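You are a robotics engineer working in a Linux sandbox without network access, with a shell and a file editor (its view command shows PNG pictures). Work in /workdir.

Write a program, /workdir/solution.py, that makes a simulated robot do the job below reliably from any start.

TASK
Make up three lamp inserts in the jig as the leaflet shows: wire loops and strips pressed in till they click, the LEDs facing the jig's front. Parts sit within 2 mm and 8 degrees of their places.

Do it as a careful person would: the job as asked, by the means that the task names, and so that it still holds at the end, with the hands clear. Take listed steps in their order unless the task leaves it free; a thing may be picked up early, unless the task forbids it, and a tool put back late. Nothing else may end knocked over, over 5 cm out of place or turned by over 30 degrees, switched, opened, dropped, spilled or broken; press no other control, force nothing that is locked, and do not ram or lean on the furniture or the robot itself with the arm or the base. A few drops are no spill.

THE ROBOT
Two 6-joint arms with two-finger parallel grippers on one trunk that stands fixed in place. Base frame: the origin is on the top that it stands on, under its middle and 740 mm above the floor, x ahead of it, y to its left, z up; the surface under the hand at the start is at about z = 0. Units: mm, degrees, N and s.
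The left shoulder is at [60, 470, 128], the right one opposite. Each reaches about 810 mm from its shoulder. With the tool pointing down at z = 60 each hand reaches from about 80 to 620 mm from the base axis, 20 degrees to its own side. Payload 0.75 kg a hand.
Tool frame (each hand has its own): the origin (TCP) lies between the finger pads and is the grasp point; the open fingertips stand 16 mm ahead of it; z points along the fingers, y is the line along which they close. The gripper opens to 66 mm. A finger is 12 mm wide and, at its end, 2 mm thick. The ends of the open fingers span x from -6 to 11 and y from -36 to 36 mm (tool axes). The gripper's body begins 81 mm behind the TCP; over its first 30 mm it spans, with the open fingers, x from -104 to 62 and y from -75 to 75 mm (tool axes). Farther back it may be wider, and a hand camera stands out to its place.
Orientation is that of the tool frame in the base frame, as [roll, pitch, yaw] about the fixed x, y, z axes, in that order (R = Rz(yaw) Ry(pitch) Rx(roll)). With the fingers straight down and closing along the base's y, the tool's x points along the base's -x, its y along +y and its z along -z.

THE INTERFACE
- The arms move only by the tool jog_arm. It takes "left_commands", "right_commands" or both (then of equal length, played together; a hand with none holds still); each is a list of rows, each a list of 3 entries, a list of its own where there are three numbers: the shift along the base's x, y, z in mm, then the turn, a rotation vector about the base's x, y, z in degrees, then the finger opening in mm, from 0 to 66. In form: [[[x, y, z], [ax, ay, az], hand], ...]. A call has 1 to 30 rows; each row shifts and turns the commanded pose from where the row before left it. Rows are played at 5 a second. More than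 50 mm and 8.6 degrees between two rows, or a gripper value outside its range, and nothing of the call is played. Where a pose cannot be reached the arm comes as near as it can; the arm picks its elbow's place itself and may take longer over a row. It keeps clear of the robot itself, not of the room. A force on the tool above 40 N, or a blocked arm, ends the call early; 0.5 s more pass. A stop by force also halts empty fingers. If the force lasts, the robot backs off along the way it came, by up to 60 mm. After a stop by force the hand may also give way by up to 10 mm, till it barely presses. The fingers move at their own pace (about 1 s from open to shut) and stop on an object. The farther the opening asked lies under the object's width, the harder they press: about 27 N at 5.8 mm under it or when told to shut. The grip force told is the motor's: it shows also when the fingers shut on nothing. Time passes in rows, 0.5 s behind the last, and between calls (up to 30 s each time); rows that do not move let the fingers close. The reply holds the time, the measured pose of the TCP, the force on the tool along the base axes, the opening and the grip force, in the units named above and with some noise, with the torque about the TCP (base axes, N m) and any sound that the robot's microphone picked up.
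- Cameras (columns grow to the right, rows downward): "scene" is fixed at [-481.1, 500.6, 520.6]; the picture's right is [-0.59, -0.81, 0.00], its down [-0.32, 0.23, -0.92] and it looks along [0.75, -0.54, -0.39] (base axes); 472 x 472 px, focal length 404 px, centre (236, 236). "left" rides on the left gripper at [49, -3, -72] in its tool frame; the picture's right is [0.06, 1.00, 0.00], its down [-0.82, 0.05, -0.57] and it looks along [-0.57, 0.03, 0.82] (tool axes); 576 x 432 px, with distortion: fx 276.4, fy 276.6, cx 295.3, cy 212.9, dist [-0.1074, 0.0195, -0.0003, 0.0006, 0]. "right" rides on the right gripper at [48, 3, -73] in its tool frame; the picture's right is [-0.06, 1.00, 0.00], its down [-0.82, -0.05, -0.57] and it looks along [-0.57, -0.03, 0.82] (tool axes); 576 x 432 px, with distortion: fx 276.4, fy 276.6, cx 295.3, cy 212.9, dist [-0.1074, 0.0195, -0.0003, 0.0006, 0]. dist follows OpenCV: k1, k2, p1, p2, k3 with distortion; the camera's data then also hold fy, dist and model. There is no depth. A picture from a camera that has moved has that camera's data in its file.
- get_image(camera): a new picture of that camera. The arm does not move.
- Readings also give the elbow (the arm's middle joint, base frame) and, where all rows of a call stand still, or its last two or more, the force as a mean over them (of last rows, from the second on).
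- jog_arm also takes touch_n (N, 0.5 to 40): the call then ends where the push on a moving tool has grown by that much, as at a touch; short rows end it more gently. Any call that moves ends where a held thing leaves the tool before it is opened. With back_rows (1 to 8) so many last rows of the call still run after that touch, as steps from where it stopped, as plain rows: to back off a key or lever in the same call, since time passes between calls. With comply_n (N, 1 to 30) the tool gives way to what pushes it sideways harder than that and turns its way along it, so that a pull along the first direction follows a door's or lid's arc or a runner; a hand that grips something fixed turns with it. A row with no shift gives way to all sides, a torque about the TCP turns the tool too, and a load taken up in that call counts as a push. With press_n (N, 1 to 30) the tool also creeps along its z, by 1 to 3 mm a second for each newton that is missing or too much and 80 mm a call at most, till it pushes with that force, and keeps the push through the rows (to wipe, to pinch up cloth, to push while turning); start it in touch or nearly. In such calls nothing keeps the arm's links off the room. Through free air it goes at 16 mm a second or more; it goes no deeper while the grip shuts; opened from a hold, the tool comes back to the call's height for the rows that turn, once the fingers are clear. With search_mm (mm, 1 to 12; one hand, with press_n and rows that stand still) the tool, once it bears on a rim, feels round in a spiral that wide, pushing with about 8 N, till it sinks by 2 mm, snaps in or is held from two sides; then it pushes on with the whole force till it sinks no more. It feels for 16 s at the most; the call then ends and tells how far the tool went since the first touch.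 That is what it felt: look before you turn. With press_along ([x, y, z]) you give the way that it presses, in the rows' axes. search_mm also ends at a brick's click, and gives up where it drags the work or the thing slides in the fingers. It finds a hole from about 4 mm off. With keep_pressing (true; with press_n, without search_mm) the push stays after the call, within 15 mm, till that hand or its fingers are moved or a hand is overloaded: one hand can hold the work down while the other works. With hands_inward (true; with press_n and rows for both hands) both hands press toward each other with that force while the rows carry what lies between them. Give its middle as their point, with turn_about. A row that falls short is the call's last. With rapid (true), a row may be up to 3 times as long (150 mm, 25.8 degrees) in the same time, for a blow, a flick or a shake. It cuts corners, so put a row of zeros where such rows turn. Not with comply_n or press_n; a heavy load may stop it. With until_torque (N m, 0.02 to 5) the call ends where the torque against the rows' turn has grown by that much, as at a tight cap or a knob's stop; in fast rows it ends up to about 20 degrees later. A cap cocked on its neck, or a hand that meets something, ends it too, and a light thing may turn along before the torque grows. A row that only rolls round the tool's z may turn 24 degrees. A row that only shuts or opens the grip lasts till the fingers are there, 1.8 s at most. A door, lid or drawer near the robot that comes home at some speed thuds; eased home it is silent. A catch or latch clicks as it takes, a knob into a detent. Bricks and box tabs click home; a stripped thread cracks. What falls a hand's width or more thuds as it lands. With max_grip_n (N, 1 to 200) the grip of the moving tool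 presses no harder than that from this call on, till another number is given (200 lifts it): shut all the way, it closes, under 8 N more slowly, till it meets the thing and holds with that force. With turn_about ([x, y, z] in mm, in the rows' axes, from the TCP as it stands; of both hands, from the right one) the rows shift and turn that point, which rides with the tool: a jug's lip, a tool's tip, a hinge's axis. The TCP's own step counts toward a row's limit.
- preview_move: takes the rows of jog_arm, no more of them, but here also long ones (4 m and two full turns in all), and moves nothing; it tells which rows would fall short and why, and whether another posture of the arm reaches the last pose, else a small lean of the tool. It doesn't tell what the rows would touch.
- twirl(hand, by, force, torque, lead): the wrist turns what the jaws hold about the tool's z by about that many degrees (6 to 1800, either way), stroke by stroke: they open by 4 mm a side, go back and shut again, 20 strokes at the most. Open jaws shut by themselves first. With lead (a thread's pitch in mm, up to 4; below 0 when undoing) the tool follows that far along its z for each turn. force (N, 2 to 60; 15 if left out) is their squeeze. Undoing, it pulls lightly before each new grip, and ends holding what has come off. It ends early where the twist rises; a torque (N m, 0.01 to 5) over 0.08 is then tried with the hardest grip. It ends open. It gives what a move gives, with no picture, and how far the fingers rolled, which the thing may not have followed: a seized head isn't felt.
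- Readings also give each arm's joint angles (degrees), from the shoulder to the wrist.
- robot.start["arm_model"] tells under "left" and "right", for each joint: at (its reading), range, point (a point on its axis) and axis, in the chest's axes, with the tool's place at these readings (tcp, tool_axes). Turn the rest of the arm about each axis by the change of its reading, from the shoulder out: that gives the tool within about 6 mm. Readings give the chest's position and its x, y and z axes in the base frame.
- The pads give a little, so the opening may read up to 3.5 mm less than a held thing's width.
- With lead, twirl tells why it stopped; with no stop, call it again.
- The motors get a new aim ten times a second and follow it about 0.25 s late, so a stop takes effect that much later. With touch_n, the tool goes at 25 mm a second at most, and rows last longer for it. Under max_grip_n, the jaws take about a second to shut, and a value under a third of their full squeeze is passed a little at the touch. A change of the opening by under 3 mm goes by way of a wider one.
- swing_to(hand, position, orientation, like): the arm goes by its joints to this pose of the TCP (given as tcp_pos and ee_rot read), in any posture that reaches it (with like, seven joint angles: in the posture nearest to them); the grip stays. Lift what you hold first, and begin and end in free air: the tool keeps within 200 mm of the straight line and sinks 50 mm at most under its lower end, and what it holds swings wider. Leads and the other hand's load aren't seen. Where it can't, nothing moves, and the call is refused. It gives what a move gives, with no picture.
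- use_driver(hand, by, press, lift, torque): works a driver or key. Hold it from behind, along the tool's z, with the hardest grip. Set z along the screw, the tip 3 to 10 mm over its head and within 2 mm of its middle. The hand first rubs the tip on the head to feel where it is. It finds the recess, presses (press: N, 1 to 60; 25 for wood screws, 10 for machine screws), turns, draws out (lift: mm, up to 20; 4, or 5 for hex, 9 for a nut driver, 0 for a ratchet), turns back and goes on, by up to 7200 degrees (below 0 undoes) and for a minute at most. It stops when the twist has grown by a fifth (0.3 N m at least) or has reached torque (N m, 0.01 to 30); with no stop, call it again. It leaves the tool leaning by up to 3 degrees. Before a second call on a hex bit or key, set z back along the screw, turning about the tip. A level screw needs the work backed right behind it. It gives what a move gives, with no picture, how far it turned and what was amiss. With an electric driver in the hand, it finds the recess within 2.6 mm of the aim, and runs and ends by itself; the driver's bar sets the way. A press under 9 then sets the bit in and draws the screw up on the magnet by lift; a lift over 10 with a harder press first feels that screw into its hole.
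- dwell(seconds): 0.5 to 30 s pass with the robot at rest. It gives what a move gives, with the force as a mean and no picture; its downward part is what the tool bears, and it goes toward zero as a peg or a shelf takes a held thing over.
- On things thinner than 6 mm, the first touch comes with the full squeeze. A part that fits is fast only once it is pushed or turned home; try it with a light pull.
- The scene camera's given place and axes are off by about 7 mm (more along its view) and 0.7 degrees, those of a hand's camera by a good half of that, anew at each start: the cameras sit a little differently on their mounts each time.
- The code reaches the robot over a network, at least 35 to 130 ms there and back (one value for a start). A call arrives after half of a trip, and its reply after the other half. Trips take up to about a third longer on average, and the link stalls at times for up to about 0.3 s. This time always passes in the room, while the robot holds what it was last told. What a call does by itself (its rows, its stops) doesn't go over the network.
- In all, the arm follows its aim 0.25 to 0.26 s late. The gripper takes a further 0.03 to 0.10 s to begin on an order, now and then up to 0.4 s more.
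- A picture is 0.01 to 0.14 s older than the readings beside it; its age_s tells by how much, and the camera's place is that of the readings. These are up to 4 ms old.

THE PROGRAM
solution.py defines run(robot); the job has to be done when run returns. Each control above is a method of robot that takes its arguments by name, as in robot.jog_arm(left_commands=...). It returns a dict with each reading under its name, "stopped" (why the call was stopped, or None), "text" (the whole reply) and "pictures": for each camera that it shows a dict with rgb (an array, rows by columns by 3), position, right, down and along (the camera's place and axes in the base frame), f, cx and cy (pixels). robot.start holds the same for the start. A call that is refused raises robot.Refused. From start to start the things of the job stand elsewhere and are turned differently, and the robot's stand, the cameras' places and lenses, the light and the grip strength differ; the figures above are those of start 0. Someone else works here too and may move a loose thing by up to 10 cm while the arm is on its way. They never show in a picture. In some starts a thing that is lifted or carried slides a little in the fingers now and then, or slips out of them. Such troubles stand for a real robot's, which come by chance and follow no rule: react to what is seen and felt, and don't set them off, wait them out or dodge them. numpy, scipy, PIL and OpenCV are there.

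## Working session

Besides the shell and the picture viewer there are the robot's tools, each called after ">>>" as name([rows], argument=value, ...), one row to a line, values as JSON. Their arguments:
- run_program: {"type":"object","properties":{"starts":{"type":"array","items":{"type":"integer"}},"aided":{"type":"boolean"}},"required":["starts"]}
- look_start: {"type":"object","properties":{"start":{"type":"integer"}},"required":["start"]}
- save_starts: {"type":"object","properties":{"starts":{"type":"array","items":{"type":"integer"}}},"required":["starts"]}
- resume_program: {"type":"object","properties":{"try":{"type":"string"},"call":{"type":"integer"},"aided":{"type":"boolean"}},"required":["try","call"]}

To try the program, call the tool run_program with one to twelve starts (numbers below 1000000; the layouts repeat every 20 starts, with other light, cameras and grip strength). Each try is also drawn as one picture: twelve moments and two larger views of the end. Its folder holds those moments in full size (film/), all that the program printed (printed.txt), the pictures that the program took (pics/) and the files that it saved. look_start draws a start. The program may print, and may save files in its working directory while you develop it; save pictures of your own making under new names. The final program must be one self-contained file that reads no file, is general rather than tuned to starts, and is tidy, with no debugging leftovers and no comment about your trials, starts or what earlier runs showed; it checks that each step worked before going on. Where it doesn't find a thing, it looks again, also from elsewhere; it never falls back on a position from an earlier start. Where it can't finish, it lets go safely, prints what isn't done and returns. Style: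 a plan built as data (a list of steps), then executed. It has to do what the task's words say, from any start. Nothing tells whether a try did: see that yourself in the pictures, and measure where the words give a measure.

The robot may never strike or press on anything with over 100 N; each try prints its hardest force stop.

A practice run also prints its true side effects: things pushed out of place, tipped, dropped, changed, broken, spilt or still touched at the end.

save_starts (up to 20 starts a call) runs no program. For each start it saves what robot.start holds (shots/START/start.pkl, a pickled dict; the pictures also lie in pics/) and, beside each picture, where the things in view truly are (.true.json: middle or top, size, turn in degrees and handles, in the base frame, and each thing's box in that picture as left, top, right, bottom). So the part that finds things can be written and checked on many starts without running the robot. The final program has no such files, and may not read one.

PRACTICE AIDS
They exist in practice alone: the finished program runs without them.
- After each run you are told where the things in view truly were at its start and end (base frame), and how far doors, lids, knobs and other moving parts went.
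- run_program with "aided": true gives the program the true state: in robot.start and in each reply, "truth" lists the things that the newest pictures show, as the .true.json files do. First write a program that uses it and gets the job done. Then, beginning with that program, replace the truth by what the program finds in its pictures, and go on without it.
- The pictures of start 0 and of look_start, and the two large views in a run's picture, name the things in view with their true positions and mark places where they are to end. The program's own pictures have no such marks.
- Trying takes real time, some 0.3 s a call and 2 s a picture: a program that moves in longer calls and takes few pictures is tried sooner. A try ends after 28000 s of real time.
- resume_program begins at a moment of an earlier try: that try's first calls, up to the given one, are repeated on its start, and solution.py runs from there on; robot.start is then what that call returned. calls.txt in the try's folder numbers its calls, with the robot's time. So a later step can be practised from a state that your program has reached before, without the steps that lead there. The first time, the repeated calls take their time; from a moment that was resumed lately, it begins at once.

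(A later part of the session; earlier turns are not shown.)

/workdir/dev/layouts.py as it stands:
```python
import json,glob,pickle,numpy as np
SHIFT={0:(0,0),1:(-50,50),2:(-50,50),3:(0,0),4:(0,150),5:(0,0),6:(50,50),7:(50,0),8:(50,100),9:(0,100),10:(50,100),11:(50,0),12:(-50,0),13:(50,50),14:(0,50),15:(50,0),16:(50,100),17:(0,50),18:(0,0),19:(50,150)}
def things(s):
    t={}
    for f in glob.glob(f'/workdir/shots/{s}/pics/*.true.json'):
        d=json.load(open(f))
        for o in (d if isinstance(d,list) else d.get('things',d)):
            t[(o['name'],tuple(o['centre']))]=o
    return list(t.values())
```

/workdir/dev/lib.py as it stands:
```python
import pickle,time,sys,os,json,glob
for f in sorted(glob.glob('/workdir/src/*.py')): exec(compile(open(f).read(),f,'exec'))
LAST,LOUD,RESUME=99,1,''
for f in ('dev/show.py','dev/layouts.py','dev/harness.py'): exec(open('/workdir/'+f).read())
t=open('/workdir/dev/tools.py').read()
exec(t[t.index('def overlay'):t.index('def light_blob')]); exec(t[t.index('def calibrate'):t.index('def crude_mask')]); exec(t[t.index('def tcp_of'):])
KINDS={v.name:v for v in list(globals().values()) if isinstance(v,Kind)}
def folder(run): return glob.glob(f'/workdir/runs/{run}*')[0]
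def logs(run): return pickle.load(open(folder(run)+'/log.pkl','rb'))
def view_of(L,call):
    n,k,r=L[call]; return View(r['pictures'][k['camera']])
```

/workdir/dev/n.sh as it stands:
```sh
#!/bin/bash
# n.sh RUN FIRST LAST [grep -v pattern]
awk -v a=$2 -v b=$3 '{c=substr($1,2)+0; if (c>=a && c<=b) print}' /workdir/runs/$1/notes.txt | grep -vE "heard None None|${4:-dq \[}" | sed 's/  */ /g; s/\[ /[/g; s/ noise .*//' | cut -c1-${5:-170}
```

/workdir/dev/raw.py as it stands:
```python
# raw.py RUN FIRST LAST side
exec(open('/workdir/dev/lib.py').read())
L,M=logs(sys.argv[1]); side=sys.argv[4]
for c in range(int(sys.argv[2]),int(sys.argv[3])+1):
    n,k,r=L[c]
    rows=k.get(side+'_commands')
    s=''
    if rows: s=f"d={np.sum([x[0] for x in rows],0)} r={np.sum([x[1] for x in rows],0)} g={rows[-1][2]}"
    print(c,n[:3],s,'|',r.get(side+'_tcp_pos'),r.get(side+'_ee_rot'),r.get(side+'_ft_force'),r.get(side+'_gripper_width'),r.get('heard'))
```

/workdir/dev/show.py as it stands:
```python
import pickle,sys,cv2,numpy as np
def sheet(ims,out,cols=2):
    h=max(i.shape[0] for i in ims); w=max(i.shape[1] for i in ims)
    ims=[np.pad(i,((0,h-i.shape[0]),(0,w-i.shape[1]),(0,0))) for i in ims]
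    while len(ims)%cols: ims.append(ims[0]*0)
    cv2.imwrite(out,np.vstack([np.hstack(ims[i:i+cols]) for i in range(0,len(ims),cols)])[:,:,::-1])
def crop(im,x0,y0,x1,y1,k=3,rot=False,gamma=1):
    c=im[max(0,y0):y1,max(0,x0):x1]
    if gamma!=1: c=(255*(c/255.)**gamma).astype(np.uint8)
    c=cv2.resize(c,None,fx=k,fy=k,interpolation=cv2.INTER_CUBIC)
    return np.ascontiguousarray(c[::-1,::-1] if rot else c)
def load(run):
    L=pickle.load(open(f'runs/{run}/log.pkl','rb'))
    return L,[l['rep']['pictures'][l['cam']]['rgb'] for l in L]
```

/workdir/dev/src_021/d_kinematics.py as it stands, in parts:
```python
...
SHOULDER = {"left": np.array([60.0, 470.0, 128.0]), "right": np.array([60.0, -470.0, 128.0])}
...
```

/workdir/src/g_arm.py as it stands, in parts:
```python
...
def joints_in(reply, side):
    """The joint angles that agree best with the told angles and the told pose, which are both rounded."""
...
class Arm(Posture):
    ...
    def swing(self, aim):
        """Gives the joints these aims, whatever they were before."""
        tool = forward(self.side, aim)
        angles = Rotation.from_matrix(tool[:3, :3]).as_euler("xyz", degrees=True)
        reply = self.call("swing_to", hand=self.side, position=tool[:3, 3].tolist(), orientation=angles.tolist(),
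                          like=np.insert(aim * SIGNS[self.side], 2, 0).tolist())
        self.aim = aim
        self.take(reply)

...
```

>>> run_program(starts=[20,23,24,25,27,28,29,30,31,32,33,35])

```text
start 20: the program ran to its end; ended at 437 s after 328 calls; force stops 0; side effects: none; picture: runs/027_start20/film.png
truly, at the start (base frame, mm): switch cap middle [193.0, 202.0, 11.0], turned -19.0 degrees; switch cap middle [97.0, 8.0, 11.0], turned 22.0 degrees; switch cap middle [232.0, 391.0, 11.0], turned -173.0 degrees; wire loop middle [239.0, -229.0, 24.0], turned -90.0 degrees; light strip middle [367.0, 348.0, 156.0], turned 180.0 degrees; wire loop middle [239.0, -319.0, 24.0], turned -90.0 degrees; wire loop middle [291.0, -229.0, 24.0], turned -90.0 degrees; light strip middle [367.0, 290.0, 156.0], turned -180.0 degrees; wire loop middle [291.0, -274.0, 24.0], turned -90.0 degrees; wire loop middle [291.0, -321.0, 24.0], turned -90.0 degrees; light strip middle [367.0, 232.0, 156.0], turned -180.0 degrees; led stick middle [357.0, -532.0, 44.0], turned -90.0 degrees; battery middle [313.0, -532.0, 35.0], turned -90.0 degrees; led stick middle [357.0, -580.0, 44.0], turned -90.0 degrees; insert leaflet middle [498.0, -73.0, 133.0], turned -74.0 degrees; battery middle [313.0, -580.0, 35.0], turned -90.0 degrees
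truly, at the end (base frame, mm): switch cap middle [267.0, -90.0, 23.0], turned -178.0 degrees; switch cap middle [267.0, 0.0, 23.0], turned 178.0 degrees; switch cap middle [267.0, 90.0, 23.0], turned -179.0 degrees; wire loop middle [281.0, -1.0, 28.0], turned -1.0 degrees; wire loop middle [257.0, 90.0, 28.0], turned 5.0 degrees; light strip middle [269.0, -89.0, 169.0], turned -179.0 degrees; wire loop middle [281.0, 91.0, 28.0], turned -1.0 degrees; wire loop middle [257.0, -90.0, 28.0], turned 2.0 degrees; light strip middle [269.0, 0.0, 169.0], turned 177.0 degrees; wire loop middle [281.0, -89.0, 28.0], turned 2.0 degrees; wire loop middle [257.0, 0.0, 28.0], turned -1.0 degrees; light strip middle [269.0, 90.0, 169.0], turned -179.0 degrees; led stick middle [357.0, -532.0, 44.0], turned -90.0 degrees; battery middle [313.0, -532.0, 35.0], turned -90.0 degrees; led stick middle [357.0, -580.0, 44.0], turned -90.0 degrees; battery middle [313.0, -580.0, 35.0], turned -90.0 degrees
All three inserts are made up.
calls 328 pics 78 wall 655 cpu 36

start 23: the program ran to its end; ended at 9 s after 5 calls; force stops 0; side effects: none; picture: runs/027_start23/film.png
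truly, at the start (base frame, mm): switch cap middle [165.0, 75.0, 11.0], turned -120.0 degrees; switch cap middle [156.0, 170.0, 11.0], turned 171.0 degrees; switch cap middle [182.0, 258.0, 11.0], turned -70.0 degrees; wire loop middle [239.0, -229.0, 24.0], turned -90.0 degrees; wire loop middle [239.0, -274.0, 24.0], turned -90.0 degrees; light strip middle [367.0, 348.0, 156.0], turned 180.0 degrees; wire loop middle [239.0, -319.0, 24.0], turned -90.0 degrees; wire loop middle [291.0, -229.0, 24.0], turned -90.0 degrees; light strip middle [367.0, 290.0, 156.0], turned 180.0 degrees; wire loop middle [291.0, -274.0, 24.0], turned -90.0 degrees; wire loop middle [291.0, -321.0, 24.0], turned -90.0 degrees; light strip middle [367.0, 232.0, 156.0], turned 180.0 degrees; insert leaflet middle [462.0, -135.0, 133.0], turned -82.0 degrees; led stick middle [357.0, -532.0, 44.0], turned -90.0 degrees; battery middle [313.0, -532.0, 35.0], turned -90.0 degrees; led stick middle [357.0, -580.0, 44.0], turned -90.0 degrees
truly, at the end (base frame, mm): switch cap middle [165.0, 75.0, 11.0], turned -120.0 degrees; switch cap middle [156.0, 170.0, 11.0], turned 171.0 degrees; switch cap middle [182.0, 258.0, 11.0], turned -70.0 degrees; wire loop middle [239.0, -229.0, 24.0], turned -90.0 degrees; wire loop middle [239.0, -274.0, 24.0], turned -90.0 degrees; light strip middle [367.0, 348.0, 156.0], turned 180.0 degrees; wire loop middle [239.0, -319.0, 24.0], turned -90.0 degrees; wire loop middle [291.0, -229.0, 24.0], turned -90.0 degrees; light strip middle [367.0, 290.0, 156.0], turned 180.0 degrees; wire loop middle [291.0, -274.0, 24.0], turned -90.0 degrees; wire loop middle [291.0, -321.0, 24.0], turned -90.0 degrees; light strip middle [367.0, 232.0, 156.0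], turned 180.0 degrees; insert leaflet middle [462.0, -135.0, 133.0], turned -82.0 degrees; led stick middle [357.0, -532.0, 44.0], turned -90.0 degrees; battery middle [313.0, -532.0, 35.0], turned -90.0 degrees; led stick middle [357.0, -580.0, 44.0], turned -90.0 degrees
find the jig, the racks and the leaflet: the left arm can't go straight on
find the jig, the racks and the leaflet: the left arm can't go straight on
Not done: find the jig, the racks and the leaflet; cap in the right ring; cap in the left ring; cap in the middle ring; back loop in the left ring; front loop in the left ring; back loop in the middle ring; front loop in the middle ring; back loop in the right ring; front loop in the right ring; strip in the right ring; strip in the middle ring; strip in the left ring
calls 5 pics 0 wall 11 cpu 5

start 24: the program ran to its end; ended at 1669 s after 1458 calls; force stops 0; side effects: none; picture: runs/027_start24/film.png
truly, at the start (base frame, mm): switch cap middle [346.0, 219.0, 11.0], turned 146.0 degrees; switch cap middle [241.0, 549.0, 11.0], turned 97.0 degrees; switch cap middle [140.0, 122.0, 11.0], turned -55.0 degrees; wire loop middle [239.0, -79.0, 24.0], turned -90.0 degrees; wire loop middle [239.0, -124.0, 24.0], turned -90.0 degrees; light strip middle [367.0, 498.0, 156.0], turned 180.0 degrees; wire loop middle [239.0, -169.0, 24.0], turned -90.0 degrees; wire loop middle [291.0, -79.0, 24.0], turned -90.0 degrees; light strip middle [367.0, 440.0, 156.0], turned 180.0 degrees; wire loop middle [291.0, -124.0, 24.0], turned -90.0 degrees; wire loop middle [291.0, -171.0, 24.0], turned -90.0 degrees; light strip middle [367.0, 382.0, 156.0], turned 180.0 degrees; led stick middle [357.0, -382.0, 44.0], turned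 -90.0 degrees; insert leaflet middle [518.0, 5.0, 133.0], turned -98.0 degrees; battery middle [313.0, -382.0, 35.0], turned -90.0 degrees; white knob middle [220.0, -360.0, 8.0], turned -90.0 degrees
truly, at the end (base frame, mm): switch cap middle [266.0, 150.0, 23.0], turned -179.0 degrees; switch cap middle [266.0, 240.0, 23.0], turned 179.0 degrees; switch cap middle [270.0, 60.0, 26.0], turned 1.0 degrees; wire loop middle [281.0, 239.0, 28.0], turned 2.0 degrees; wire loop middle [281.0, 151.0, 28.0], turned 4.0 degrees; light strip middle [367.0, 498.0, 156.0], turned 180.0 degrees; wire loop middle [141.0, 147.0, 1.0], turned -68.0 degrees; wire loop middle [257.0, 240.0, 28.0], turned -2.0 degrees; light strip middle [367.0, 440.0, 156.0], turned 180.0 degrees; wire loop middle [134.0, 173.0, 1.0], turned -31.0 degrees; wire loop middle [125.0, 182.0, 1.0], turned -28.0 degrees; light strip middle [367.0, 382.0, 156.0], turned 180.0 degrees; led stick middle [357.0, -382.0, 44.0], turned -90.0 degrees; led stick middle [357.0, -430.0, 44.0], turned -90.0 degrees; led stick middle [357.0, -478.0, 44.0], turned -90.0 degrees; battery middle [313.0, -382.0, 35.0], turned -90.0 degrees
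cap in the right ring: the cap doesn't go in
cap in the right ring: the cap doesn't go in
cap in the right ring: the cap doesn't go in
cap in the right ring: the cap doesn't go in
cap in the right ring: the cap doesn't go in
cap in the right ring: the cap doesn't go in
cap in the right ring: the cap doesn't go in
cap in the right ring: the left arm was stopped: stopped in row 2 (left hand): the held thing left the tool; the commanded pose is now the measured one
back loop in the middle ring: something is in the right hand's way
front loop in the middle ring: something is in the right hand's way
front loop in the middle ring: something is in the right hand's way
putting back: the loop isn't seen where it was
front loop in the middle ring: something is in the right hand's way
front loop in the middle ring: something is in the right hand's way
putting back: the loop isn't seen where it was
front loop in the middle ring: something is in the right hand's way
front loop in the middle ring: something is in the right hand's way
putting back: the loop isn't seen where it was
front loop in the middle ring: no loop is found
front loop in the middle ring: no loop is found
strip in the middle ring: no hand can take the strip there
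strip in the middle ring: no hand can take the strip there
strip in the middle ring: no hand can take the strip there
strip in the middle ring: no hand can take the strip there
strip in the middle ring: no hand can take the strip there
strip in the middle ring: no hand can take the strip there
strip in the middle ring: no hand can take the strip there
strip in the middle ring: no hand can take the strip there
strip in the left ring: no hand can take the strip there
strip in the left ring: no hand can take the strip there
strip in the left ring: no hand can take the strip there
strip in the left ring: no hand can take the strip there
strip in the left ring: no hand can take the strip there
strip in the left ring: no hand can take the strip there
strip in the left ring: no hand can take the strip there
strip in the left ring: no hand can take the strip there
Not done: cap in the right ring; front loop in the middle ring; back loop in the right ring; front loop in the right ring; strip in the right ring; strip in the middle ring; strip in the left ring
calls 1458 pics 340 wall 2193 cpu 131

start 25: the program ran to its end; ended at 419 s after 314 calls; force stops 0; side effects: none; picture: runs/027_start25/film.png
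truly, at the start (base frame, mm): switch cap middle [309.0, 425.0, 11.0], turned -142.0 degrees; switch cap middle [122.0, 2.0, 11.0], turned -25.0 degrees; switch cap middle [116.0, 224.0, 11.0], turned -156.0 degrees; light strip middle [367.0, 348.0, 156.0], turned 180.0 degrees; wire loop middle [291.0, -229.0, 24.0], turned -90.0 degrees; light strip middle [367.0, 290.0, 156.0], turned 180.0 degrees; wire loop middle [291.0, -274.0, 24.0], turned -90.0 degrees; wire loop middle [291.0, -321.0, 24.0], turned -90.0 degrees; light strip middle [367.0, 232.0, 156.0], turned 180.0 degrees; insert leaflet middle [519.0, -23.0, 133.0], turned -105.0 degrees; led stick middle [357.0, -532.0, 44.0], turned -90.0 degrees; battery middle [313.0, -532.0, 35.0], turned -90.0 degrees; led stick middle [357.0, -580.0, 44.0], turned -90.0 degrees; battery middle [313.0, -580.0, 35.0], turned -90.0 degrees; led stick middle [357.0, -628.0, 44.0], turned -90.0 degrees; battery middle [313.0, -628.0, 35.0], turned -90.0 degrees
truly, at the end (base frame, mm): switch cap middle [266.0, 0.0, 23.0], turned -179.0 degrees; switch cap middle [266.0, -90.0, 23.0], turned -180.0 degrees; switch cap middle [267.0, 90.0, 23.0], turned 180.0 degrees; wire loop middle [281.0, 0.0, 28.0], turned 3.0 degrees; wire loop middle [257.0, 90.0, 28.0], turned 1.0 degrees; light strip middle [269.0, -90.0, 169.0], turned -179.0 degrees; wire loop middle [281.0, 90.0, 28.0], turned -2.0 degrees; wire loop middle [257.0, -90.0, 28.0], turned 1.0 degrees; light strip middle [269.0, 0.0, 169.0], turned -180.0 degrees; wire loop middle [281.0, -90.0, 28.0], turned 1.0 degrees; wire loop middle [257.0, 0.0, 28.0], turned -1.0 degrees; light strip middle [269.0, 90.0, 169.0], turned -179.0 degrees; led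 stick middle [357.0, -532.0, 44.0], turned -90.0 degrees; battery middle [313.0, -532.0, 35.0], turned -90.0 degrees; led stick middle [357.0, -580.0, 44.0], turned -90.0 degrees; battery middle [313.0, -580.0, 35.0], turned -90.0 degrees
All three inserts are made up.
calls 314 pics 78 wall 644 cpu 35

start 27: the program ran to its end; ended at 572 s after 443 calls; force stops 0; side effects: none; picture: runs/027_start27/film.png
truly, at the start (base frame, mm): switch cap middle [338.0, 368.0, 11.0], turned -137.0 degrees; switch cap middle [107.0, 269.0, 11.0], turned -2.0 degrees; switch cap middle [190.0, 153.0, 11.0], turned -69.0 degrees; wire loop middle [289.0, -229.0, 24.0], turned -90.0 degrees; wire loop middle [289.0, -274.0, 24.0], turned -90.0 degrees; light strip middle [417.0, 348.0, 156.0], turned 180.0 degrees; wire loop middle [289.0, -319.0, 24.0], turned -90.0 degrees; wire loop middle [341.0, -229.0, 24.0], turned -90.0 degrees; light strip middle [417.0, 290.0, 156.0], turned 180.0 degrees; wire loop middle [341.0, -274.0, 24.0], turned -90.0 degrees; wire loop middle [341.0, -321.0, 24.0], turned -90.0 degrees; light strip middle [417.0, 232.0, 156.0], turned 180.0 degrees; insert leaflet middle [547.0, -48.0, 133.0], turned -89.0 degrees; led stick middle [407.0, -532.0, 44.0], turned -90.0 degrees; battery middle [363.0, -532.0, 35.0], turned -90.0 degrees; led stick middle [407.0, -580.0, 44.0], turned -90.0 degrees
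truly, at the end (base frame, mm): switch cap middle [317.0, 90.0, 23.0], turned -179.0 degrees; switch cap middle [317.0, 0.0, 23.0], turned 177.0 degrees; switch cap middle [316.0, -90.0, 23.0], turned -180.0 degrees; wire loop middle [307.0, 0.0, 28.0], turned -2.0 degrees; wire loop middle [332.0, 90.0, 28.0], turned 1.0 degrees; light strip middle [319.0, -90.0, 169.0], turned 180.0 degrees; wire loop middle [331.0, -1.0, 28.0], turned -4.0 degrees; wire loop middle [307.0, -90.0, 28.0], turned 1.0 degrees; light strip middle [319.0, 0.0, 169.0], turned 178.0 degrees; wire loop middle [308.0, 90.0, 28.0], turned 0.0 degrees; wire loop middle [331.0, -90.0, 28.0], turned 2.0 degrees; light strip middle [320.0, 90.0, 169.0], turned -180.0 degrees; led stick middle [407.0, -532.0, 44.0], turned -90.0 degrees; battery middle [363.0, -532.0, 35.0], turned -90.0 degrees; white knob middle [270.0, -510.0, 8.0], turned -90.0 degrees; led stick middle [407.0, -580.0, 44.0], turned -90.0 degrees
All three inserts are made up.
calls 443 pics 100 wall 898 cpu 47

start 28: the program ran to its end; ended at 548 s after 442 calls; force stops 0; side effects: none; picture: runs/027_start28/film.png
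truly, at the start (base frame, mm): switch cap middle [179.0, 67.0, 11.0], turned -101.0 degrees; switch cap middle [553.0, 399.0, 11.0], turned -70.0 degrees; switch cap middle [169.0, 142.0, 11.0], turned -160.0 degrees; wire loop middle [289.0, -129.0, 24.0], turned -90.0 degrees; wire loop middle [289.0, -174.0, 24.0], turned -90.0 degrees; light strip middle [417.0, 448.0, 156.0], turned 180.0 degrees; wire loop middle [289.0, -219.0, 24.0], turned -90.0 degrees; wire loop middle [341.0, -129.0, 24.0], turned -90.0 degrees; light strip middle [417.0, 390.0, 156.0], turned 180.0 degrees; wire loop middle [341.0, -174.0, 24.0], turned -90.0 degrees; wire loop middle [341.0, -221.0, 24.0], turned -90.0 degrees; light strip middle [417.0, 332.0, 156.0], turned 180.0 degrees; insert leaflet middle [562.0, 72.0, 133.0], turned -92.0 degrees; white knob middle [270.0, -410.0, 8.0], turned -90.0 degrees; battery middle [363.0, -432.0, 35.0], turned -90.0 degrees; led stick middle [407.0, -432.0, 44.0], turned -90.0 degrees
truly, at the end (base frame, mm): switch cap middle [318.0, 29.0, 29.0], turned 172.0 degrees; switch cap middle [317.0, 100.0, 23.0], turned -179.0 degrees; switch cap middle [317.0, 190.0, 23.0], turned 180.0 degrees; wire loop middle [332.0, 27.0, 35.0], turned -11.0 degrees; wire loop middle [331.0, 190.0, 28.0], turned -2.0 degrees; light strip middle [320.0, 29.0, 175.0], turned 172.0 degrees; wire loop middle [307.0, 100.0, 28.0], turned 2.0 degrees; wire loop middle [308.0, 31.0, 35.0], turned -7.0 degrees; light strip middle [319.0, 100.0, 169.0], turned -179.0 degrees; wire loop middle [307.0, 190.0, 28.0], turned 0.0 degrees; wire loop middle [331.0, 100.0, 28.0], turned -2.0 degrees; light strip middle [319.0, 190.0, 169.0], turned 180.0 degrees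; led stick middle [407.0, -432.0, 44.0], turned -90.0 degrees; battery middle [363.0, -432.0, 35.0], turned -90.0 degrees; led stick middle [407.0, -480.0, 44.0], turned -90.0 degrees; battery middle [363.0, -480.0, 35.0], turned -90.0 degrees
All three inserts are made up.
calls 442 pics 108 wall 876 cpu 53

start 29: the program ran to its end; ended at 340 s after 250 calls; force stops 0; side effects: none; picture: runs/027_start29/film.png
truly, at the start (base frame, mm): switch cap middle [148.0, 154.0, 11.0], turned 15.0 degrees; switch cap middle [468.0, 431.0, 11.0], turned -90.0 degrees; switch cap middle [190.0, 415.0, 11.0], turned 179.0 degrees; wire loop middle [239.0, -129.0, 24.0], turned -90.0 degrees; wire loop middle [239.0, -174.0, 24.0], turned -90.0 degrees; light strip middle [367.0, 448.0, 156.0], turned 180.0 degrees; wire loop middle [239.0, -219.0, 24.0], turned -90.0 degrees; wire loop middle [291.0, -129.0, 24.0], turned -90.0 degrees; light strip middle [367.0, 390.0, 156.0], turned 180.0 degrees; wire loop middle [291.0, -174.0, 24.0], turned -90.0 degrees; wire loop middle [291.0, -221.0, 24.0], turned -90.0 degrees; light strip middle [367.0, 332.0, 156.0], turned 180.0 degrees; insert leaflet middle [546.0, 138.0, 133.0], turned -90.0 degrees; led stick middle [357.0, -432.0, 44.0], turned -90.0 degrees; battery middle [313.0, -432.0, 35.0], turned -90.0 degrees; led stick middle [357.0, -480.0, 44.0], turned -90.0 degrees
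truly, at the end (base frame, mm): switch cap middle [266.0, 10.0, 23.0], turned -179.0 degrees; switch cap middle [468.0, 431.0, 11.0], turned -90.0 degrees; switch cap middle [190.0, 415.0, 11.0], turned 179.0 degrees; wire loop middle [239.0, -129.0, 24.0], turned -90.0 degrees; wire loop middle [257.0, 10.0, 28.0], turned 2.0 degrees; light strip middle [367.0, 448.0, 156.0], turned 180.0 degrees; wire loop middle [281.0, 10.0, 28.0], turned 1.0 degrees; wire loop middle [291.0, -129.0, 24.0], turned -90.0 degrees; light strip middle [367.0, 390.0, 156.0], turned 180.0 degrees; wire loop middle [291.0, -174.0, 24.0], turned -90.0 degrees; wire loop middle [291.0, -221.0, 24.0], turned -90.0 degrees; light strip middle [367.0, 332.0, 156.0], turned 180.0 degrees; led stick middle [357.0, -432.0, 44.0], turned -90.0 degrees; battery middle [313.0, -432.0, 35.0], turned -90.0 degrees; led stick middle [357.0, -480.0, 44.0], turned -90.0 degrees; battery middle [313.0, -480.0, 35.0], turned -90.0 degrees
cap in the left ring: something is in the left hand's way
cap in the left ring: something is in the left hand's way
cap in the left ring: something is in the left hand's way
cap in the left ring: something is in the left hand's way
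cap in the left ring: something is in the left hand's way
cap in the left ring: something is in the left hand's way
cap in the left ring: something is in the left hand's way
cap in the left ring: something is in the left hand's way
cap in the middle ring: something is in the left hand's way
cap in the middle ring: something is in the left hand's way
cap in the middle ring: something is in the left hand's way
cap in the middle ring: something is in the left hand's way
cap in the middle ring: something is in the left hand's way
cap in the middle ring: something is in the left hand's way
cap in the middle ring: something is in the left hand's way
cap in the middle ring: something is in the left hand's way
strip in the right ring: something is in the left hand's way
strip in the right ring: something is in the left hand's way
strip in the right ring: something is in the left hand's way
strip in the right ring: something is in the left hand's way
strip in the right ring: something is in the left hand's way
strip in the right ring: something is in the left hand's way
strip in the right ring: something is in the left hand's way
strip in the right ring: something is in the left hand's way
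Not done: cap in the left ring; cap in the middle ring; back loop in the left ring; front loop in the left ring; back loop in the middle ring; front loop in the middle ring; strip in the right ring; strip in the middle ring; strip in the left ring
calls 250 pics 56 wall 441 cpu 25

start 30: the program ran to its end; ended at 808 s after 683 calls; force stops 0; side effects: none; picture: runs/027_start30/film.png
truly, at the start (base frame, mm): switch cap middle [419.0, 145.0, 11.0], turned 151.0 degrees; switch cap middle [332.0, 291.0, 11.0], turned 103.0 degrees; switch cap middle [439.0, 229.0, 11.0], turned -80.0 degrees; wire loop middle [289.0, -129.0, 24.0], turned -90.0 degrees; wire loop middle [289.0, -174.0, 24.0], turned -90.0 degrees; light strip middle [417.0, 448.0, 156.0], turned 180.0 degrees; wire loop middle [289.0, -219.0, 24.0], turned -90.0 degrees; wire loop middle [341.0, -129.0, 24.0], turned -90.0 degrees; light strip middle [417.0, 390.0, 156.0], turned 180.0 degrees; wire loop middle [341.0, -174.0, 24.0], turned -90.0 degrees; wire loop middle [341.0, -221.0, 24.0], turned -90.0 degrees; light strip middle [417.0, 332.0, 156.0], turned 180.0 degrees; led stick middle [407.0, -432.0, 44.0], turned -90.0 degrees; battery middle [363.0, -432.0, 35.0], turned -90.0 degrees; insert leaflet middle [591.0, 163.0, 133.0], turned -92.0 degrees; white knob middle [270.0, -410.0, 8.0], turned -90.0 degrees
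truly, at the end (base frame, mm): switch cap middle [316.0, 10.0, 23.0], turned 178.0 degrees; switch cap middle [317.0, 190.0, 23.0], turned -180.0 degrees; switch cap middle [317.0, 100.0, 23.0], turned 178.0 degrees; wire loop middle [289.0, -129.0, 24.0], turned -90.0 degrees; wire loop middle [331.0, 190.0, 28.0], turned -1.0 degrees; light strip middle [319.0, 10.0, 169.0], turned 178.0 degrees; wire loop middle [328.0, 11.0, 29.0], turned -2.0 degrees; wire loop middle [341.0, -129.0, 24.0], turned -90.0 degrees; light strip middle [319.0, 100.0, 169.0], turned 179.0 degrees; wire loop middle [307.0, 190.0, 28.0], turned -2.0 degrees; wire loop middle [331.0, 99.0, 28.0], turned -2.0 degrees; light strip middle [319.0, 190.0, 169.0], turned 179.0 degrees; led stick middle [407.0, -432.0, 44.0], turned -90.0 degrees; battery middle [363.0, -432.0, 35.0], turned -90.0 degrees; led stick middle [407.0, -480.0, 44.0], turned -90.0 degrees; battery middle [363.0, -480.0, 35.0], turned -90.0 degrees
front loop in the middle ring: the right arm can't go straight on
front loop in the middle ring: the right arm has no free way
putting back: the right arm has no free way
front loop in the middle ring: the right arm has no free way
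front loop in the middle ring: the right arm has no free way
putting back: the right arm has no free way
front loop in the middle ring: the right arm has no free way
front loop in the middle ring: the right arm has no free way
putting back: the right arm has no free way
front loop in the middle ring: the right arm has no free way
front loop in the middle ring: the right arm has no free way
putting back: the right arm has no free way
back loop in the right ring: the loop doesn't go in
back loop in the right ring: something is in the right hand's way
putting back: the right arm has no free way
back loop in the right ring: the right arm has no free way
back loop in the right ring: the right arm has no free way
putting back: the right arm has no free way
back loop in the right ring: the right arm has no free way
back loop in the right ring: the right arm has no free way
putting back: the right arm has no free way
back loop in the right ring: the right arm has no free way
back loop in the right ring: the right arm has no free way
putting back: the right arm has no free way
front loop in the right ring: the right arm has no free way
front loop in the right ring: the right arm has no free way
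putting back: the right arm has no free way
front loop in the right ring: the right arm has no free way
front loop in the right ring: the right arm has no free way
putting back: the right arm has no free way
front loop in the right ring: the right arm has no free way
front loop in the right ring: the right arm has no free way
putting back: the right arm has no free way
front loop in the right ring: the right arm has no free way
front loop in the right ring: the right arm has no free way
putting back: the right arm has no free way
Not done: front loop in the middle ring; back loop in the right ring; front loop in the right ring
calls 683 pics 159 wall 1295 cpu 79

start 31: the program ran to its end; ended at 68 s after 34 calls; force stops 0; side effects: none; picture: runs/027_start31/film.png
truly, at the start (base frame, mm): switch cap middle [564.0, 252.0, 11.0], turned 65.0 degrees; switch cap middle [415.0, 70.0, 11.0], turned 17.0 degrees; switch cap middle [183.0, -50.0, 11.0], turned 122.0 degrees; wire loop middle [289.0, -229.0, 24.0], turned -90.0 degrees; wire loop middle [289.0, -274.0, 24.0], turned -90.0 degrees; light strip middle [417.0, 348.0, 156.0], turned 180.0 degrees; wire loop middle [289.0, -319.0, 24.0], turned -90.0 degrees; wire loop middle [341.0, -229.0, 24.0], turned -90.0 degrees; light strip middle [417.0, 290.0, 156.0], turned -180.0 degrees; wire loop middle [341.0, -274.0, 24.0], turned -90.0 degrees; wire loop middle [341.0, -321.0, 24.0], turned -90.0 degrees; light strip middle [417.0, 232.0, 156.0], turned -180.0 degrees; insert leaflet middle [585.0, -99.0, 133.0], turned -86.0 degrees; white knob middle [270.0, -510.0, 8.0], turned -90.0 degrees; battery middle [363.0, -532.0, 35.0], turned -90.0 degrees
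truly, at the end (base frame, mm): switch cap middle [564.0, 252.0, 11.0], turned 65.0 degrees; switch cap middle [415.0, 70.0, 11.0], turned 17.0 degrees; switch cap middle [183.0, -50.0, 11.0], turned 122.0 degrees; wire loop middle [289.0, -229.0, 24.0], turned -90.0 degrees; wire loop middle [289.0, -274.0, 24.0], turned -90.0 degrees; light strip middle [417.0, 348.0, 156.0], turned 180.0 degrees; wire loop middle [289.0, -319.0, 24.0], turned -90.0 degrees; wire loop middle [341.0, -229.0, 24.0], turned -90.0 degrees; light strip middle [417.0, 290.0, 156.0], turned -180.0 degrees; wire loop middle [341.0, -274.0, 24.0], turned -90.0 degrees; wire loop middle [341.0, -321.0, 24.0], turned -90.0 degrees; light strip middle [417.0, 232.0, 156.0], turned -180.0 degrees; led stick middle [407.0, -532.0, 44.0], turned -90.0 degrees; battery middle [363.0, -532.0, 35.0], turned -90.0 degrees; white knob middle [270.0, -510.0, 8.0], turned -90.0 degrees; led stick middle [407.0, -580.0, 44.0], turned -90.0 degrees
find the jig, the racks and the leaflet: the right camera doesn't show its fingers
find the jig, the racks and the leaflet: the right camera doesn't show its fingers
Not done: find the jig, the racks and the leaflet; cap in the right ring; cap in the left ring; cap in the middle ring; back loop in the left ring; front loop in the left ring; back loop in the middle ring; front loop in the middle ring; back loop in the right ring; front loop in the right ring; strip in the right ring; strip in the middle ring; strip in the left ring
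calls 34 pics 12 wall 78 cpu 2

start 32: the program ran to its end; ended at 502 s after 388 calls; force stops 0; side effects: none; picture: runs/027_start32/film.png
truly, at the start (base frame, mm): switch cap middle [232.0, 406.0, 11.0], turned -134.0 degrees; switch cap middle [427.0, 254.0, 11.0], turned 134.0 degrees; switch cap middle [-15.0, 329.0, 11.0], turned -173.0 degrees; light strip middle [317.0, 348.0, 156.0], turned 180.0 degrees; light strip middle [317.0, 290.0, 156.0], turned 180.0 degrees; light strip middle [317.0, 232.0, 156.0], turned 180.0 degrees; insert leaflet middle [483.0, -133.0, 133.0], turned -82.0 degrees; led stick middle [307.0, -532.0, 44.0], turned -90.0 degrees; led stick middle [307.0, -580.0, 44.0], turned -90.0 degrees; led stick middle [307.0, -628.0, 44.0], turned -90.0 degrees
truly, at the end (base frame, mm): switch cap middle [217.0, -90.0, 23.0], turned 177.0 degrees; switch cap middle [217.0, 0.0, 23.0], turned 180.0 degrees; switch cap middle [217.0, 90.0, 23.0], turned -179.0 degrees; wire loop middle [231.0, 0.0, 28.0], turned -5.0 degrees; wire loop middle [207.0, 90.0, 28.0], turned 2.0 degrees; light strip middle [219.0, -90.0, 169.0], turned 178.0 degrees; wire loop middle [231.0, 90.0, 28.0], turned 1.0 degrees; wire loop middle [207.0, -90.0, 28.0], turned -1.0 degrees; light strip middle [219.0, 0.0, 169.0], turned 179.0 degrees; wire loop middle [231.0, -91.0, 28.0], turned -1.0 degrees; wire loop middle [207.0, 0.0, 28.0], turned 0.0 degrees; light strip middle [219.0, 90.0, 169.0], turned -179.0 degrees; led stick middle [307.0, -532.0, 44.0], turned -90.0 degrees; battery middle [263.0, -532.0, 35.0], turned -90.0 degrees; led stick middle [307.0, -580.0, 44.0], turned -90.0 degrees; battery middle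 [263.0, -580.0, 35.0], turned -90.0 degrees
All three inserts are made up.
calls 388 pics 88 wall 788 cpu 45

start 33: the program ran to its end; ended at 474 s after 352 calls; force stops 0; side effects: none; picture: runs/027_start33/film.png
truly, at the start (base frame, mm): switch cap middle [428.0, 71.0, 11.0], turned -106.0 degrees; switch cap middle [215.0, 253.0, 11.0], turned 112.0 degrees; switch cap middle [144.0, 76.0, 11.0], turned 18.0 degrees; wire loop middle [289.0, -179.0, 24.0], turned -90.0 degrees; wire loop middle [289.0, -224.0, 24.0], turned -90.0 degrees; light strip middle [417.0, 398.0, 156.0], turned 180.0 degrees; wire loop middle [289.0, -269.0, 24.0], turned -90.0 degrees; wire loop middle [341.0, -179.0, 24.0], turned -90.0 degrees; light strip middle [417.0, 340.0, 156.0], turned 180.0 degrees; wire loop middle [341.0, -224.0, 24.0], turned -90.0 degrees; wire loop middle [341.0, -271.0, 24.0], turned -90.0 degrees; light strip middle [417.0, 282.0, 156.0], turned 180.0 degrees; led stick middle [407.0, -482.0, 44.0], turned -90.0 degrees; battery middle [363.0, -482.0, 35.0], turned -90.0 degrees; white knob middle [270.0, -460.0, 8.0], turned -90.0 degrees; led stick middle [407.0, -530.0, 44.0], turned -90.0 degrees
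truly, at the end (base frame, mm): switch cap middle [317.0, 140.0, 23.0], turned 178.0 degrees; switch cap middle [317.0, 50.0, 23.0], turned -179.0 degrees; switch cap middle [317.0, -40.0, 23.0], turned 177.0 degrees; wire loop middle [308.0, 50.0, 28.0], turned 3.0 degrees; wire loop middle [332.0, 140.0, 28.0], turned 0.0 degrees; light strip middle [319.0, -40.0, 169.0], turned 178.0 degrees; wire loop middle [332.0, 50.0, 28.0], turned -1.0 degrees; wire loop middle [307.0, -40.0, 28.0], turned -2.0 degrees; light strip middle [320.0, 50.0, 169.0], turned -178.0 degrees; wire loop middle [308.0, 140.0, 28.0], turned -3.0 degrees; wire loop middle [331.0, -41.0, 28.0], turned -1.0 degrees; light strip middle [320.0, 140.0, 169.0], turned 178.0 degrees; led stick middle [407.0, -482.0, 44.0], turned -90.0 degrees; battery middle [363.0, -482.0, 35.0], turned -90.0 degrees; led stick middle [407.0, -530.0, 44.0], turned -90.0 degrees; battery middle [363.0, -530.0, 35.0], turned -90.0 degrees
cap in the left ring: the cap isn't seen where it was
All three inserts are made up.
calls 352 pics 80 wall 711 cpu 39

start 35: the program ran to its end; ended at 489 s after 341 calls; force stops 0; side effects: none; picture: runs/027_start35/film.png
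truly, at the start (base frame, mm): switch cap middle [260.0, 236.0, 11.0], turned 89.0 degrees; switch cap middle [87.0, 107.0, 11.0], turned 49.0 degrees; switch cap middle [217.0, 384.0, 11.0], turned 96.0 degrees; wire loop middle [289.0, -229.0, 24.0], turned -90.0 degrees; wire loop middle [289.0, -274.0, 24.0], turned -90.0 degrees; light strip middle [417.0, 348.0, 156.0], turned 180.0 degrees; wire loop middle [289.0, -319.0, 24.0], turned -90.0 degrees; wire loop middle [341.0, -229.0, 24.0], turned -90.0 degrees; light strip middle [417.0, 290.0, 156.0], turned 180.0 degrees; wire loop middle [341.0, -274.0, 24.0], turned -90.0 degrees; wire loop middle [341.0, -321.0, 24.0], turned -90.0 degrees; light strip middle [417.0, 232.0, 156.0], turned 180.0 degrees; insert leaflet middle [577.0, -131.0, 133.0], turned -78.0 degrees; battery middle [363.0, -532.0, 35.0], turned -90.0 degrees; led stick middle [407.0, -532.0, 44.0], turned -90.0 degrees; white knob middle [270.0, -510.0, 8.0], turned -90.0 degrees
truly, at the end (base frame, mm): switch cap middle [317.0, 90.0, 23.0], turned 180.0 degrees; switch cap middle [316.0, -90.0, 23.0], turned -180.0 degrees; switch cap middle [317.0, 0.0, 23.0], turned -180.0 degrees; wire loop middle [331.0, 0.0, 28.0], turned 0.0 degrees; wire loop middle [331.0, 90.0, 28.0], turned -1.0 degrees; light strip middle [319.0, -90.0, 169.0], turned -180.0 degrees; wire loop middle [307.0, 90.0, 28.0], turned 0.0 degrees; wire loop middle [307.0, -90.0, 28.0], turned 1.0 degrees; light strip middle [319.0, 0.0, 169.0], turned -179.0 degrees; wire loop middle [331.0, -90.0, 28.0], turned 0.0 degrees; wire loop middle [307.0, 0.0, 28.0], turned -1.0 degrees; light strip middle [319.0, 90.0, 169.0], turned -180.0 degrees; led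 stick middle [407.0, -532.0, 44.0], turned -90.0 degrees; battery middle [363.0, -532.0, 35.0], turned -90.0 degrees; white knob middle [270.0, -510.0, 8.0], turned -90.0 degrees; led stick middle [407.0, -580.0, 44.0], turned -90.0 degrees
All three inserts are made up.
calls 341 pics 78 wall 739 cpu 37
```

```bash
cd /workdir; python3 dev/raw.py 027_start23 0 5 left; python3 - <<'EOF'
exec(open('/workdir/dev/lib.py').read())
L,M=logs('027_start23')
for c in (0,3,5):
    print([joints_in(L[c][2],s) for s in SHOULDER])
EOF
dev/n.sh 027_start29 36 75 'settled|press|see ' 150 | head -50
```

```text
0 sta  | [287.2, -10.8, 209.6] [178.8, -0.7, 179.4] [1.4, -0.2, 0.7] 66.0 None
1 swi  | [287.2, -10.7, 200.1] [177.6, -1.3, 179.5] [-2.3, 4.9, -0.6] 66.0 None
2 swi  | [287.2, -10.7, 200.1] [177.6, -1.3, 179.5] [-1.9, 4.0, 0.5] 66.0 None
3 swi  | [287.4, -11.1, 189.8] [176.4, -1.8, 179.5] [1.6, -1.8, 1.3] 66.0 None
4 swi  | [287.4, -11.1, 189.8] [176.4, -1.8, 179.5] [-1.6, 2.8, 0.6] 66.0 None
5 jog  | [287.4, -11.0, 189.6] [176.4, -1.9, 179.5] [-1.4, 3.9, -1.0] 66.0 None
[array([-64.67,  49.92,  13.61,  -0.12, 117.81, -64.1 ]), array([ -3.49, -15.9 ,  86.76,  -0.08, 110.17,  -3.48])]
[array([-64.66,  50.81,  16.1 ,  -0.11, 117.1 , -64.11]), array([ -3.54, -15.82,  86.91,  -0.01, 110.12,  -3.49])]
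[array([-64.65,  50.89,  15.99,  -0.12, 117.2 , -64.11]), array([ 14.71, -14.42,  81.48,   0.11, 112.89,  -0.31])]
[36] eased [-0.9 2.26 -6.68 -0.02 0.14 0.16] False [1.2, -4.3, -0.1]
[37] doubt [True True] [0.2 0.41 0.81 0.6 0.46 0.46] pinch [-0.03 0.01 -0.85 -0.6 -0.12 -0.1 ]
[38] step [-0.81 0.89 -7.9 -0.63 -0.38 0.17]
[39] dq [0. 0.88 0. -0.09 -0.1 -0.11] got [-0.03 0.54 -0.04 -0.3 -0.13 0.21] bias [-0.09 -0.19 0.16 0.03 0.12 -0.13]
[39] step [0.59 1.34 -3.39 -0.84 -0.79 0.33]
[40] dq [0. 0.4 0. 0.28 0. -0.3 ] got [0.02 0.4 -0.06 0.51 0.05 -0.31] bias [-0.09 -0.19 0.16 -0.05 0.12 -0.13]
[41] doubt [True True] [0.18 0.34 0.66 0.54 0.42 0.41] pinch [-0.04 0.03 -0.85 -0.78 -0.13 -0.14]
[41] step [-1.16 0.14 -0.69 -1.34 -0.61 -0.02]
[42] dq [0. 0. 0. -0.26 0.14 0.09] got [-0.01 -0.01 0.03 -0.11 0.23 -0.21] bias [-0.09 -0.19 0.16 -0.09 0.09 0.08]
[42] step [-0.27 -0.63 -0.59 -1.52 -0.81 -0.27]
[43] dq [0. 0. 0. -0.13 -0.13 0.28] got [-0.01 -0.05 0.08 -0.37 -0.23 0.32] bias [-0.09 -0.19 0.16 -0.02 0.12 0.07]
[43] step [0.89 0.54 -0.61 -1.2 -1.05 -0.04]
[44] dq [0. 0. 0. 0.27 0. -0.03] got [0.02 -0.01 -0.01 -0.02 0. 0.51] bias [-0.09 -0.19 0.16 0.07 0.12 -0.21]
[44] step [0.81 0.54 -0.71 -1.18 -1.06 0.44]
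[45] dq [0. 0. 0. 0.25 0. -0.47] got [0.01 -0.02 0.01 0.02 0.01 -0.1 ] bias [-0.09 -0.19 0.16 0.14 0.12 -0.32]
[45] step [0.69 0.45 -0.81 -1.18 -1.04 0.34]
[46] dq [0. 0. 0. 0.21 0. -0.37] got [-0. -0. 0. 0.08 0. -0.31] bias [-0.09 -0.19 0.16 0.18 0.12 -0.34]
[47] dq [0. 0.94 0. 0. 0. 0. ] got [-0.03 0.79 0.04 0.14 -0.17 -0.2 ] bias [-0.09 -0.19 0.16 0.18 0.12 -0.34]
[52] eased [-0.04 0.91 -0.93 -1.32 -0.7 -1.05] False [0.1, -1.6, 2.4]
[55] seated False [True] [-0.11 0.37 -0.02 -0.13 -0.68 0.88]
[55] == 2 cap in the left ring wall 115
[55] chosen cap 0.96 left [189.59 416.56 -0. ] 6.36 0.56
[58] step [0.29 0.84 -7.27 0.15 0.28 0.45]
[59] dq [0.53 2.48 0. 0. -1.11 -0.23] got [0.03 1.78 -0.01 0.02 -0.18 -0.11] bias [0.3 0.6 0.57 0.22 -0.6 -0.33]
[59] step [1.74 -0.75 -3.02 -0.98 -0.82 0.37]
[60] dq [0.47 0.77 0. 0. -0.97 -0.19] got [0.21 -0.02 0.01 0.03 -0.06 0. ] bias [0.38 0.6 0.57 0.22 -0.6 -0.39]
[60] step [1.35 -1.12 -2.99 -0.93 -0.76 0.19]
[61] dq [0.23 0.78 0. 0. -0.92 -0.22] got [0. 0.41 -0.04 0.01 0.07 -0.4 ] bias [0.45 0.6 0.57 0.22 -0.6 -0.33]
[63] step [1.51 3.81 -17.57 -1.22 -0.84 -0.27]
[64] dq [1.28 1.74 2.66 0.95 -5.65 -0.25] got [0. -0.01 0.01 -0. 0.01 0. ] bias [0.5 0.6 1.3 0.7 -0.6 -0.54]
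[64] step [1.6 3.71 -17.56 -1.23 -0.85 -0.28]
[65] dq [1.28 1.75 2.64 0.95 -5.66 -0.25] got [0.04 -0. -0.01 0.09 0.11 0.47] bias [0.5 0.6 1.3 0.7 -0.6 -0.6]
[65] step [1.55 3.19 -17.77 -1.36 -1.02 0.17]
[65] TROUBLE something is in the left hand's way
[65] == 2 cap in the left ring wall 128
[65] chosen cap 0.95 left [189.57 416.51 -0.01] 6.36 0.56
[68] step [-0.64 5.05 -17.81 -0.55 -0.51 0.02]
[69] dq [0.92 2.24 2.41 0.65 -4.29 -0.4 ] got [0.09 0.88 0.05 0.1 0.82 -0.2 ] bias [0.5 0.6 1.3 0.7 -0.6 -0.6]
[69] step [1.91 1.19 -16.55 -1.93 -1.5 -0.37]
[70] dq [0.85 0. 3.02 0.59 -5.83 -0.24] got [-0.05 -0.99 -0.02 0.03 -0.27 -0.21] bias [0.5 0.6 1.3 0.7 -0.6 -0.6]
[70] step [0.21 3.07 -18.63 -1.01 -0.55 -0.44]
[70] TROUBLE something is in the left hand's way
[70] == 2 cap in the left ring wall 135
[70] chosen cap 0.95 left [189.51 416.49 -0.01] 6.36 0.56
[73] step [-0.3 5.72 -18.56 -0.65 -0.47 -0.03]
[74] dq [1.07 2.3 2.54 0.75 -4.48 -0.32] got [0.04 0.89 0.11 0.15 0.61 -0.1 ] bias [0.5 0.6 1.3 0.7 -0.6 -0.6]
[74] step [1.93 2.23 -16.91 -1.94 -1.38 -0.2 ]
[75] dq [1.06 0. 3.13 0.66 -5.87 -0.23] got [-0. -1.27 0.28 -0.03 -0.76 -0.1 ] bias [0.5 0.6 1.3 0.7 -0.6 -0.6]
[75] step [0.35 4.39 -18.15 -0.59 -0.25 -0.16]
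[75] TROUBLE something is in the left hand's way
```

```bash
cd /workdir; python3 dev/raw.py 027_start29 55 68 left | cut -c1-170; python3 - <<'EOF'
exec(open('/workdir/dev/lib.py').read())
L,M=logs('027_start29')
for c in (56,58,59,61,62,63,64,66,68):
    print(c,joints_in(L[c][2],'left') if 'left_tcp_pos' in L[c][2] else '', L[c][2]['text'][:260].split('\n')[0])
EOF
```

```text
55 get  | None None None None None
56 jog d=[-74.74 396.35 -33.5 ] r=[20.9   0.28 -0.79] g=20.36 | [191.1, 398.7, 66.5] [-179.3, 19.2, -91.3] [2.1, -3.4, -0.2] 20.5 None
57 get  | None None None None None
58 jog d=[ -0.33   6.34 -19.71] r=[0.59 0.6  0.64] g=20.36 | [190.8, 403.1, 55.3] [-179.5, 19.3, -91.6] [0.4, -0.3, 2.9] 20.5 None
59 jog d=[ 1.44 -1.33 -1.75] r=[0.64 0.82 0.45] g=20.36 | [189.7, 404.4, 50.9] [179.3, 20.4, -91.9] [-2.7, 1.9, 0.3] 20.5 None
60 jog d=[ 0.04  0.47 -0.41] r=[0.09 0.04 0.2 ] g=20.36 | [190.1, 404.8, 50.9] [179.4, 20.4, -91.7] [-1.1, 1.8, 0.5] 20.5 None
61 jog d=[ 0.1   0.18 -0.  ] r=[ 0.01 -0.04  0.11] g=20.36 | [189.8, 405.2, 50.1] [179.2, 20.7, -91.4] [-1.2, -0.1, -2.4] 20.5 None
62 get  | None None None None None
63 jog d=[ -2.36   8.59 -16.73] r=[-0.32 -0.34 -0.23] g=20.36 | [190.0, 405.3, 50.2] [179.2, 20.7, -91.4] [1.2, -3.5, -0.9] 20.5 None
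64 jog d=[-3.    4.37 -1.09] r=[ 0.96  0.46 -0.17] g=20.36 | [189.9, 405.4, 50.2] [179.2, 20.7, -91.4] [1.2, -3.3, 0.0] 20.5 None
65 jog d=[ 0.  0. -0.] r=[-0.   -0.03  0.07] g=20.36 | [190.0, 405.9, 50.4] [179.0, 20.8, -91.8] [-0.6, -0.5, 1.0] 20.5 None
66 jog d=[  4.38 -18.3   36.24] r=[-1.17 -1.04 -0.31] g=20.36 | [194.4, 392.4, 81.9] [179.8, 20.2, -91.1] [0.2, 1.8, -3.9] 20.5 None
67 get  | None None None None None
68 jog d=[ -3.05  12.62 -21.88] r=[0.99 0.73 0.38] g=20.36 | [192.0, 398.8, 65.7] [179.6, 20.0, -91.6] [0.4, -1.9, 2.1] 20.5 None
56 [ -47.1   -22.14  147.42   14.77   68.94 -142.71] time_s: 81.8
58 [ -46.21  -20.99  149.2    15.29   66.   -142.5 ] time_s: 83.2
59 [ -46.17  -19.21  149.19   15.32   65.82 -142.61] time_s: 84.2
61 [ -45.96  -18.82  149.17   15.35   65.83 -143.  ] time_s: 86.2
62  taken
63 [ -45.91  -18.83  149.15   15.4    65.83 -143.  ] time_s: 87.4
64 [ -45.91  -18.84  149.17   15.39   65.84 -143.  ] time_s: 88.4
66 [ -47.6   -21.7   143.8    14.19   73.5  -142.41] time_s: 90.8
68 [ -46.69  -20.82  146.79   14.62   69.42 -142.2 ] time_s: 92.8
```

```bash
cd /workdir; python3 - <<'EOF'
exec(open('/workdir/dev/lib.py').read())
L,M=logs('027_start29')
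for c in (58,59,63):
    t=L[c][2]['text']; print(c,[l for l in t.split('\n') if not l.startswith(('left_','right_','chest','time'))], [k for k in L[c][2] if not k.startswith(('left_','right_'))])
# which replies in all runs have extra text
import collections
cnt=collections.Counter()
for run in sorted(glob.glob('/workdir/runs/027*')):
    L,M=pickle.load(open(run+'/log.pkl','rb'))
    for c,(n,k,r) in L.items():
        if n in('jog_arm','swing_to'):
            for l in r['text'].split('\n'):
                if not l.startswith(('left_','right_','chest','time')): cnt[run[-2:],re.sub(r'[-\d.]+','#',l)[:150]]+=1
for k,v in cnt.items(): print(k,v)
EOF
```

```text
58 ["left hand out of reach, approached as far as the arm can: row 3 (row 3: the arm would meet the robot's body; short by 4.0 mm and 1.0 degrees)", "left joints allow a turn about the tool's z of: [40.0, 0.0]"] ['stopped', 'text', 'time_s', 'left hand out of reach, approached as far as the arm can', "left joints allow a turn about the tool's z of", 'chest position', 'chest axes', 'pictures']
59 ["left joints allow a turn about the tool's z of: [310.0, -30.0]"] ['stopped', 'text', 'time_s', "left joints allow a turn about the tool's z of", 'chest position', 'chest axes', 'pictures']
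63 ["left hand out of reach, approached as far as the arm can: row 2 (row 2: the arm would meet the robot's body; short by 6.0 mm and 0.0 degrees)", "left joints allow a turn about the tool's z of: [40.0, 0.0]"] ['stopped', 'text', 'time_s', 'left hand out of reach, approached as far as the arm can', "left joints allow a turn about the tool's z of", 'chest position', 'chest axes', 'pictures']
('20', "left joints allow a turn about the tool's z of: [#, #]") 107
('20', "right joints allow a turn about the tool's z of: [#, #]") 141
('20', 'heard: snap') 9
('23', "right joints allow a turn about the tool's z of: [#, #]") 1
('24', "left joints allow a turn about the tool's z of: [#, #]") 822
('24', "right joints allow a turn about the tool's z of: [#, #]") 293
('24', 'stopped in row # (left hand): the held thing left the tool; the commanded pose is now the measured one') 1
('24', 'heard: snap') 3
('25', "left joints allow a turn about the tool's z of: [#, #]") 108
('25', "right joints allow a turn about the tool's z of: [#, #]") 126
('25', 'heard: snap') 9
('27', "left joints allow a turn about the tool's z of: [#, #]") 141
('27', "right joints allow a turn about the tool's z of: [#, #]") 200
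('27', 'heard: snap') 9
('28', "left joints allow a turn about the tool's z of: [#, #]") 133
('28', "right joints allow a turn about the tool's z of: [#, #]") 199
('28', 'heard: snap') 9
('29', "left joints allow a turn about the tool's z of: [#, #]") 153
('29', "right joints allow a turn about the tool's z of: [#, #]") 39
('29', "left hand out of reach, approached as far as the arm can: row # (row #: the arm would meet the robot's body; short by # mm and # degrees)") 2
('29', 'heard: snap') 2
('30', "left joints allow a turn about the tool's z of: [#, #]") 162
('30', "right joints allow a turn about the tool's z of: [#, #]") 360
('30', 'heard: snap') 6
('31', "left joints allow a turn about the tool's z of: [#, #]") 9
('31', "right joints allow a turn about the tool's z of: [#, #]") 9
('32', "left joints allow a turn about the tool's z of: [#, #]") 138
('32', "right joints allow a turn about the tool's z of: [#, #]") 160
('32', 'heard: snap') 9
('33', "left joints allow a turn about the tool's z of: [#, #]") 117
('33', "right joints allow a turn about the tool's z of: [#, #]") 153
('33', 'heard: snap') 9
('35', "left joints allow a turn about the tool's z of: [#, #]") 108
('35', "right joints allow a turn about the tool's z of: [#, #]") 153
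('35', 'heard: snap') 9
```

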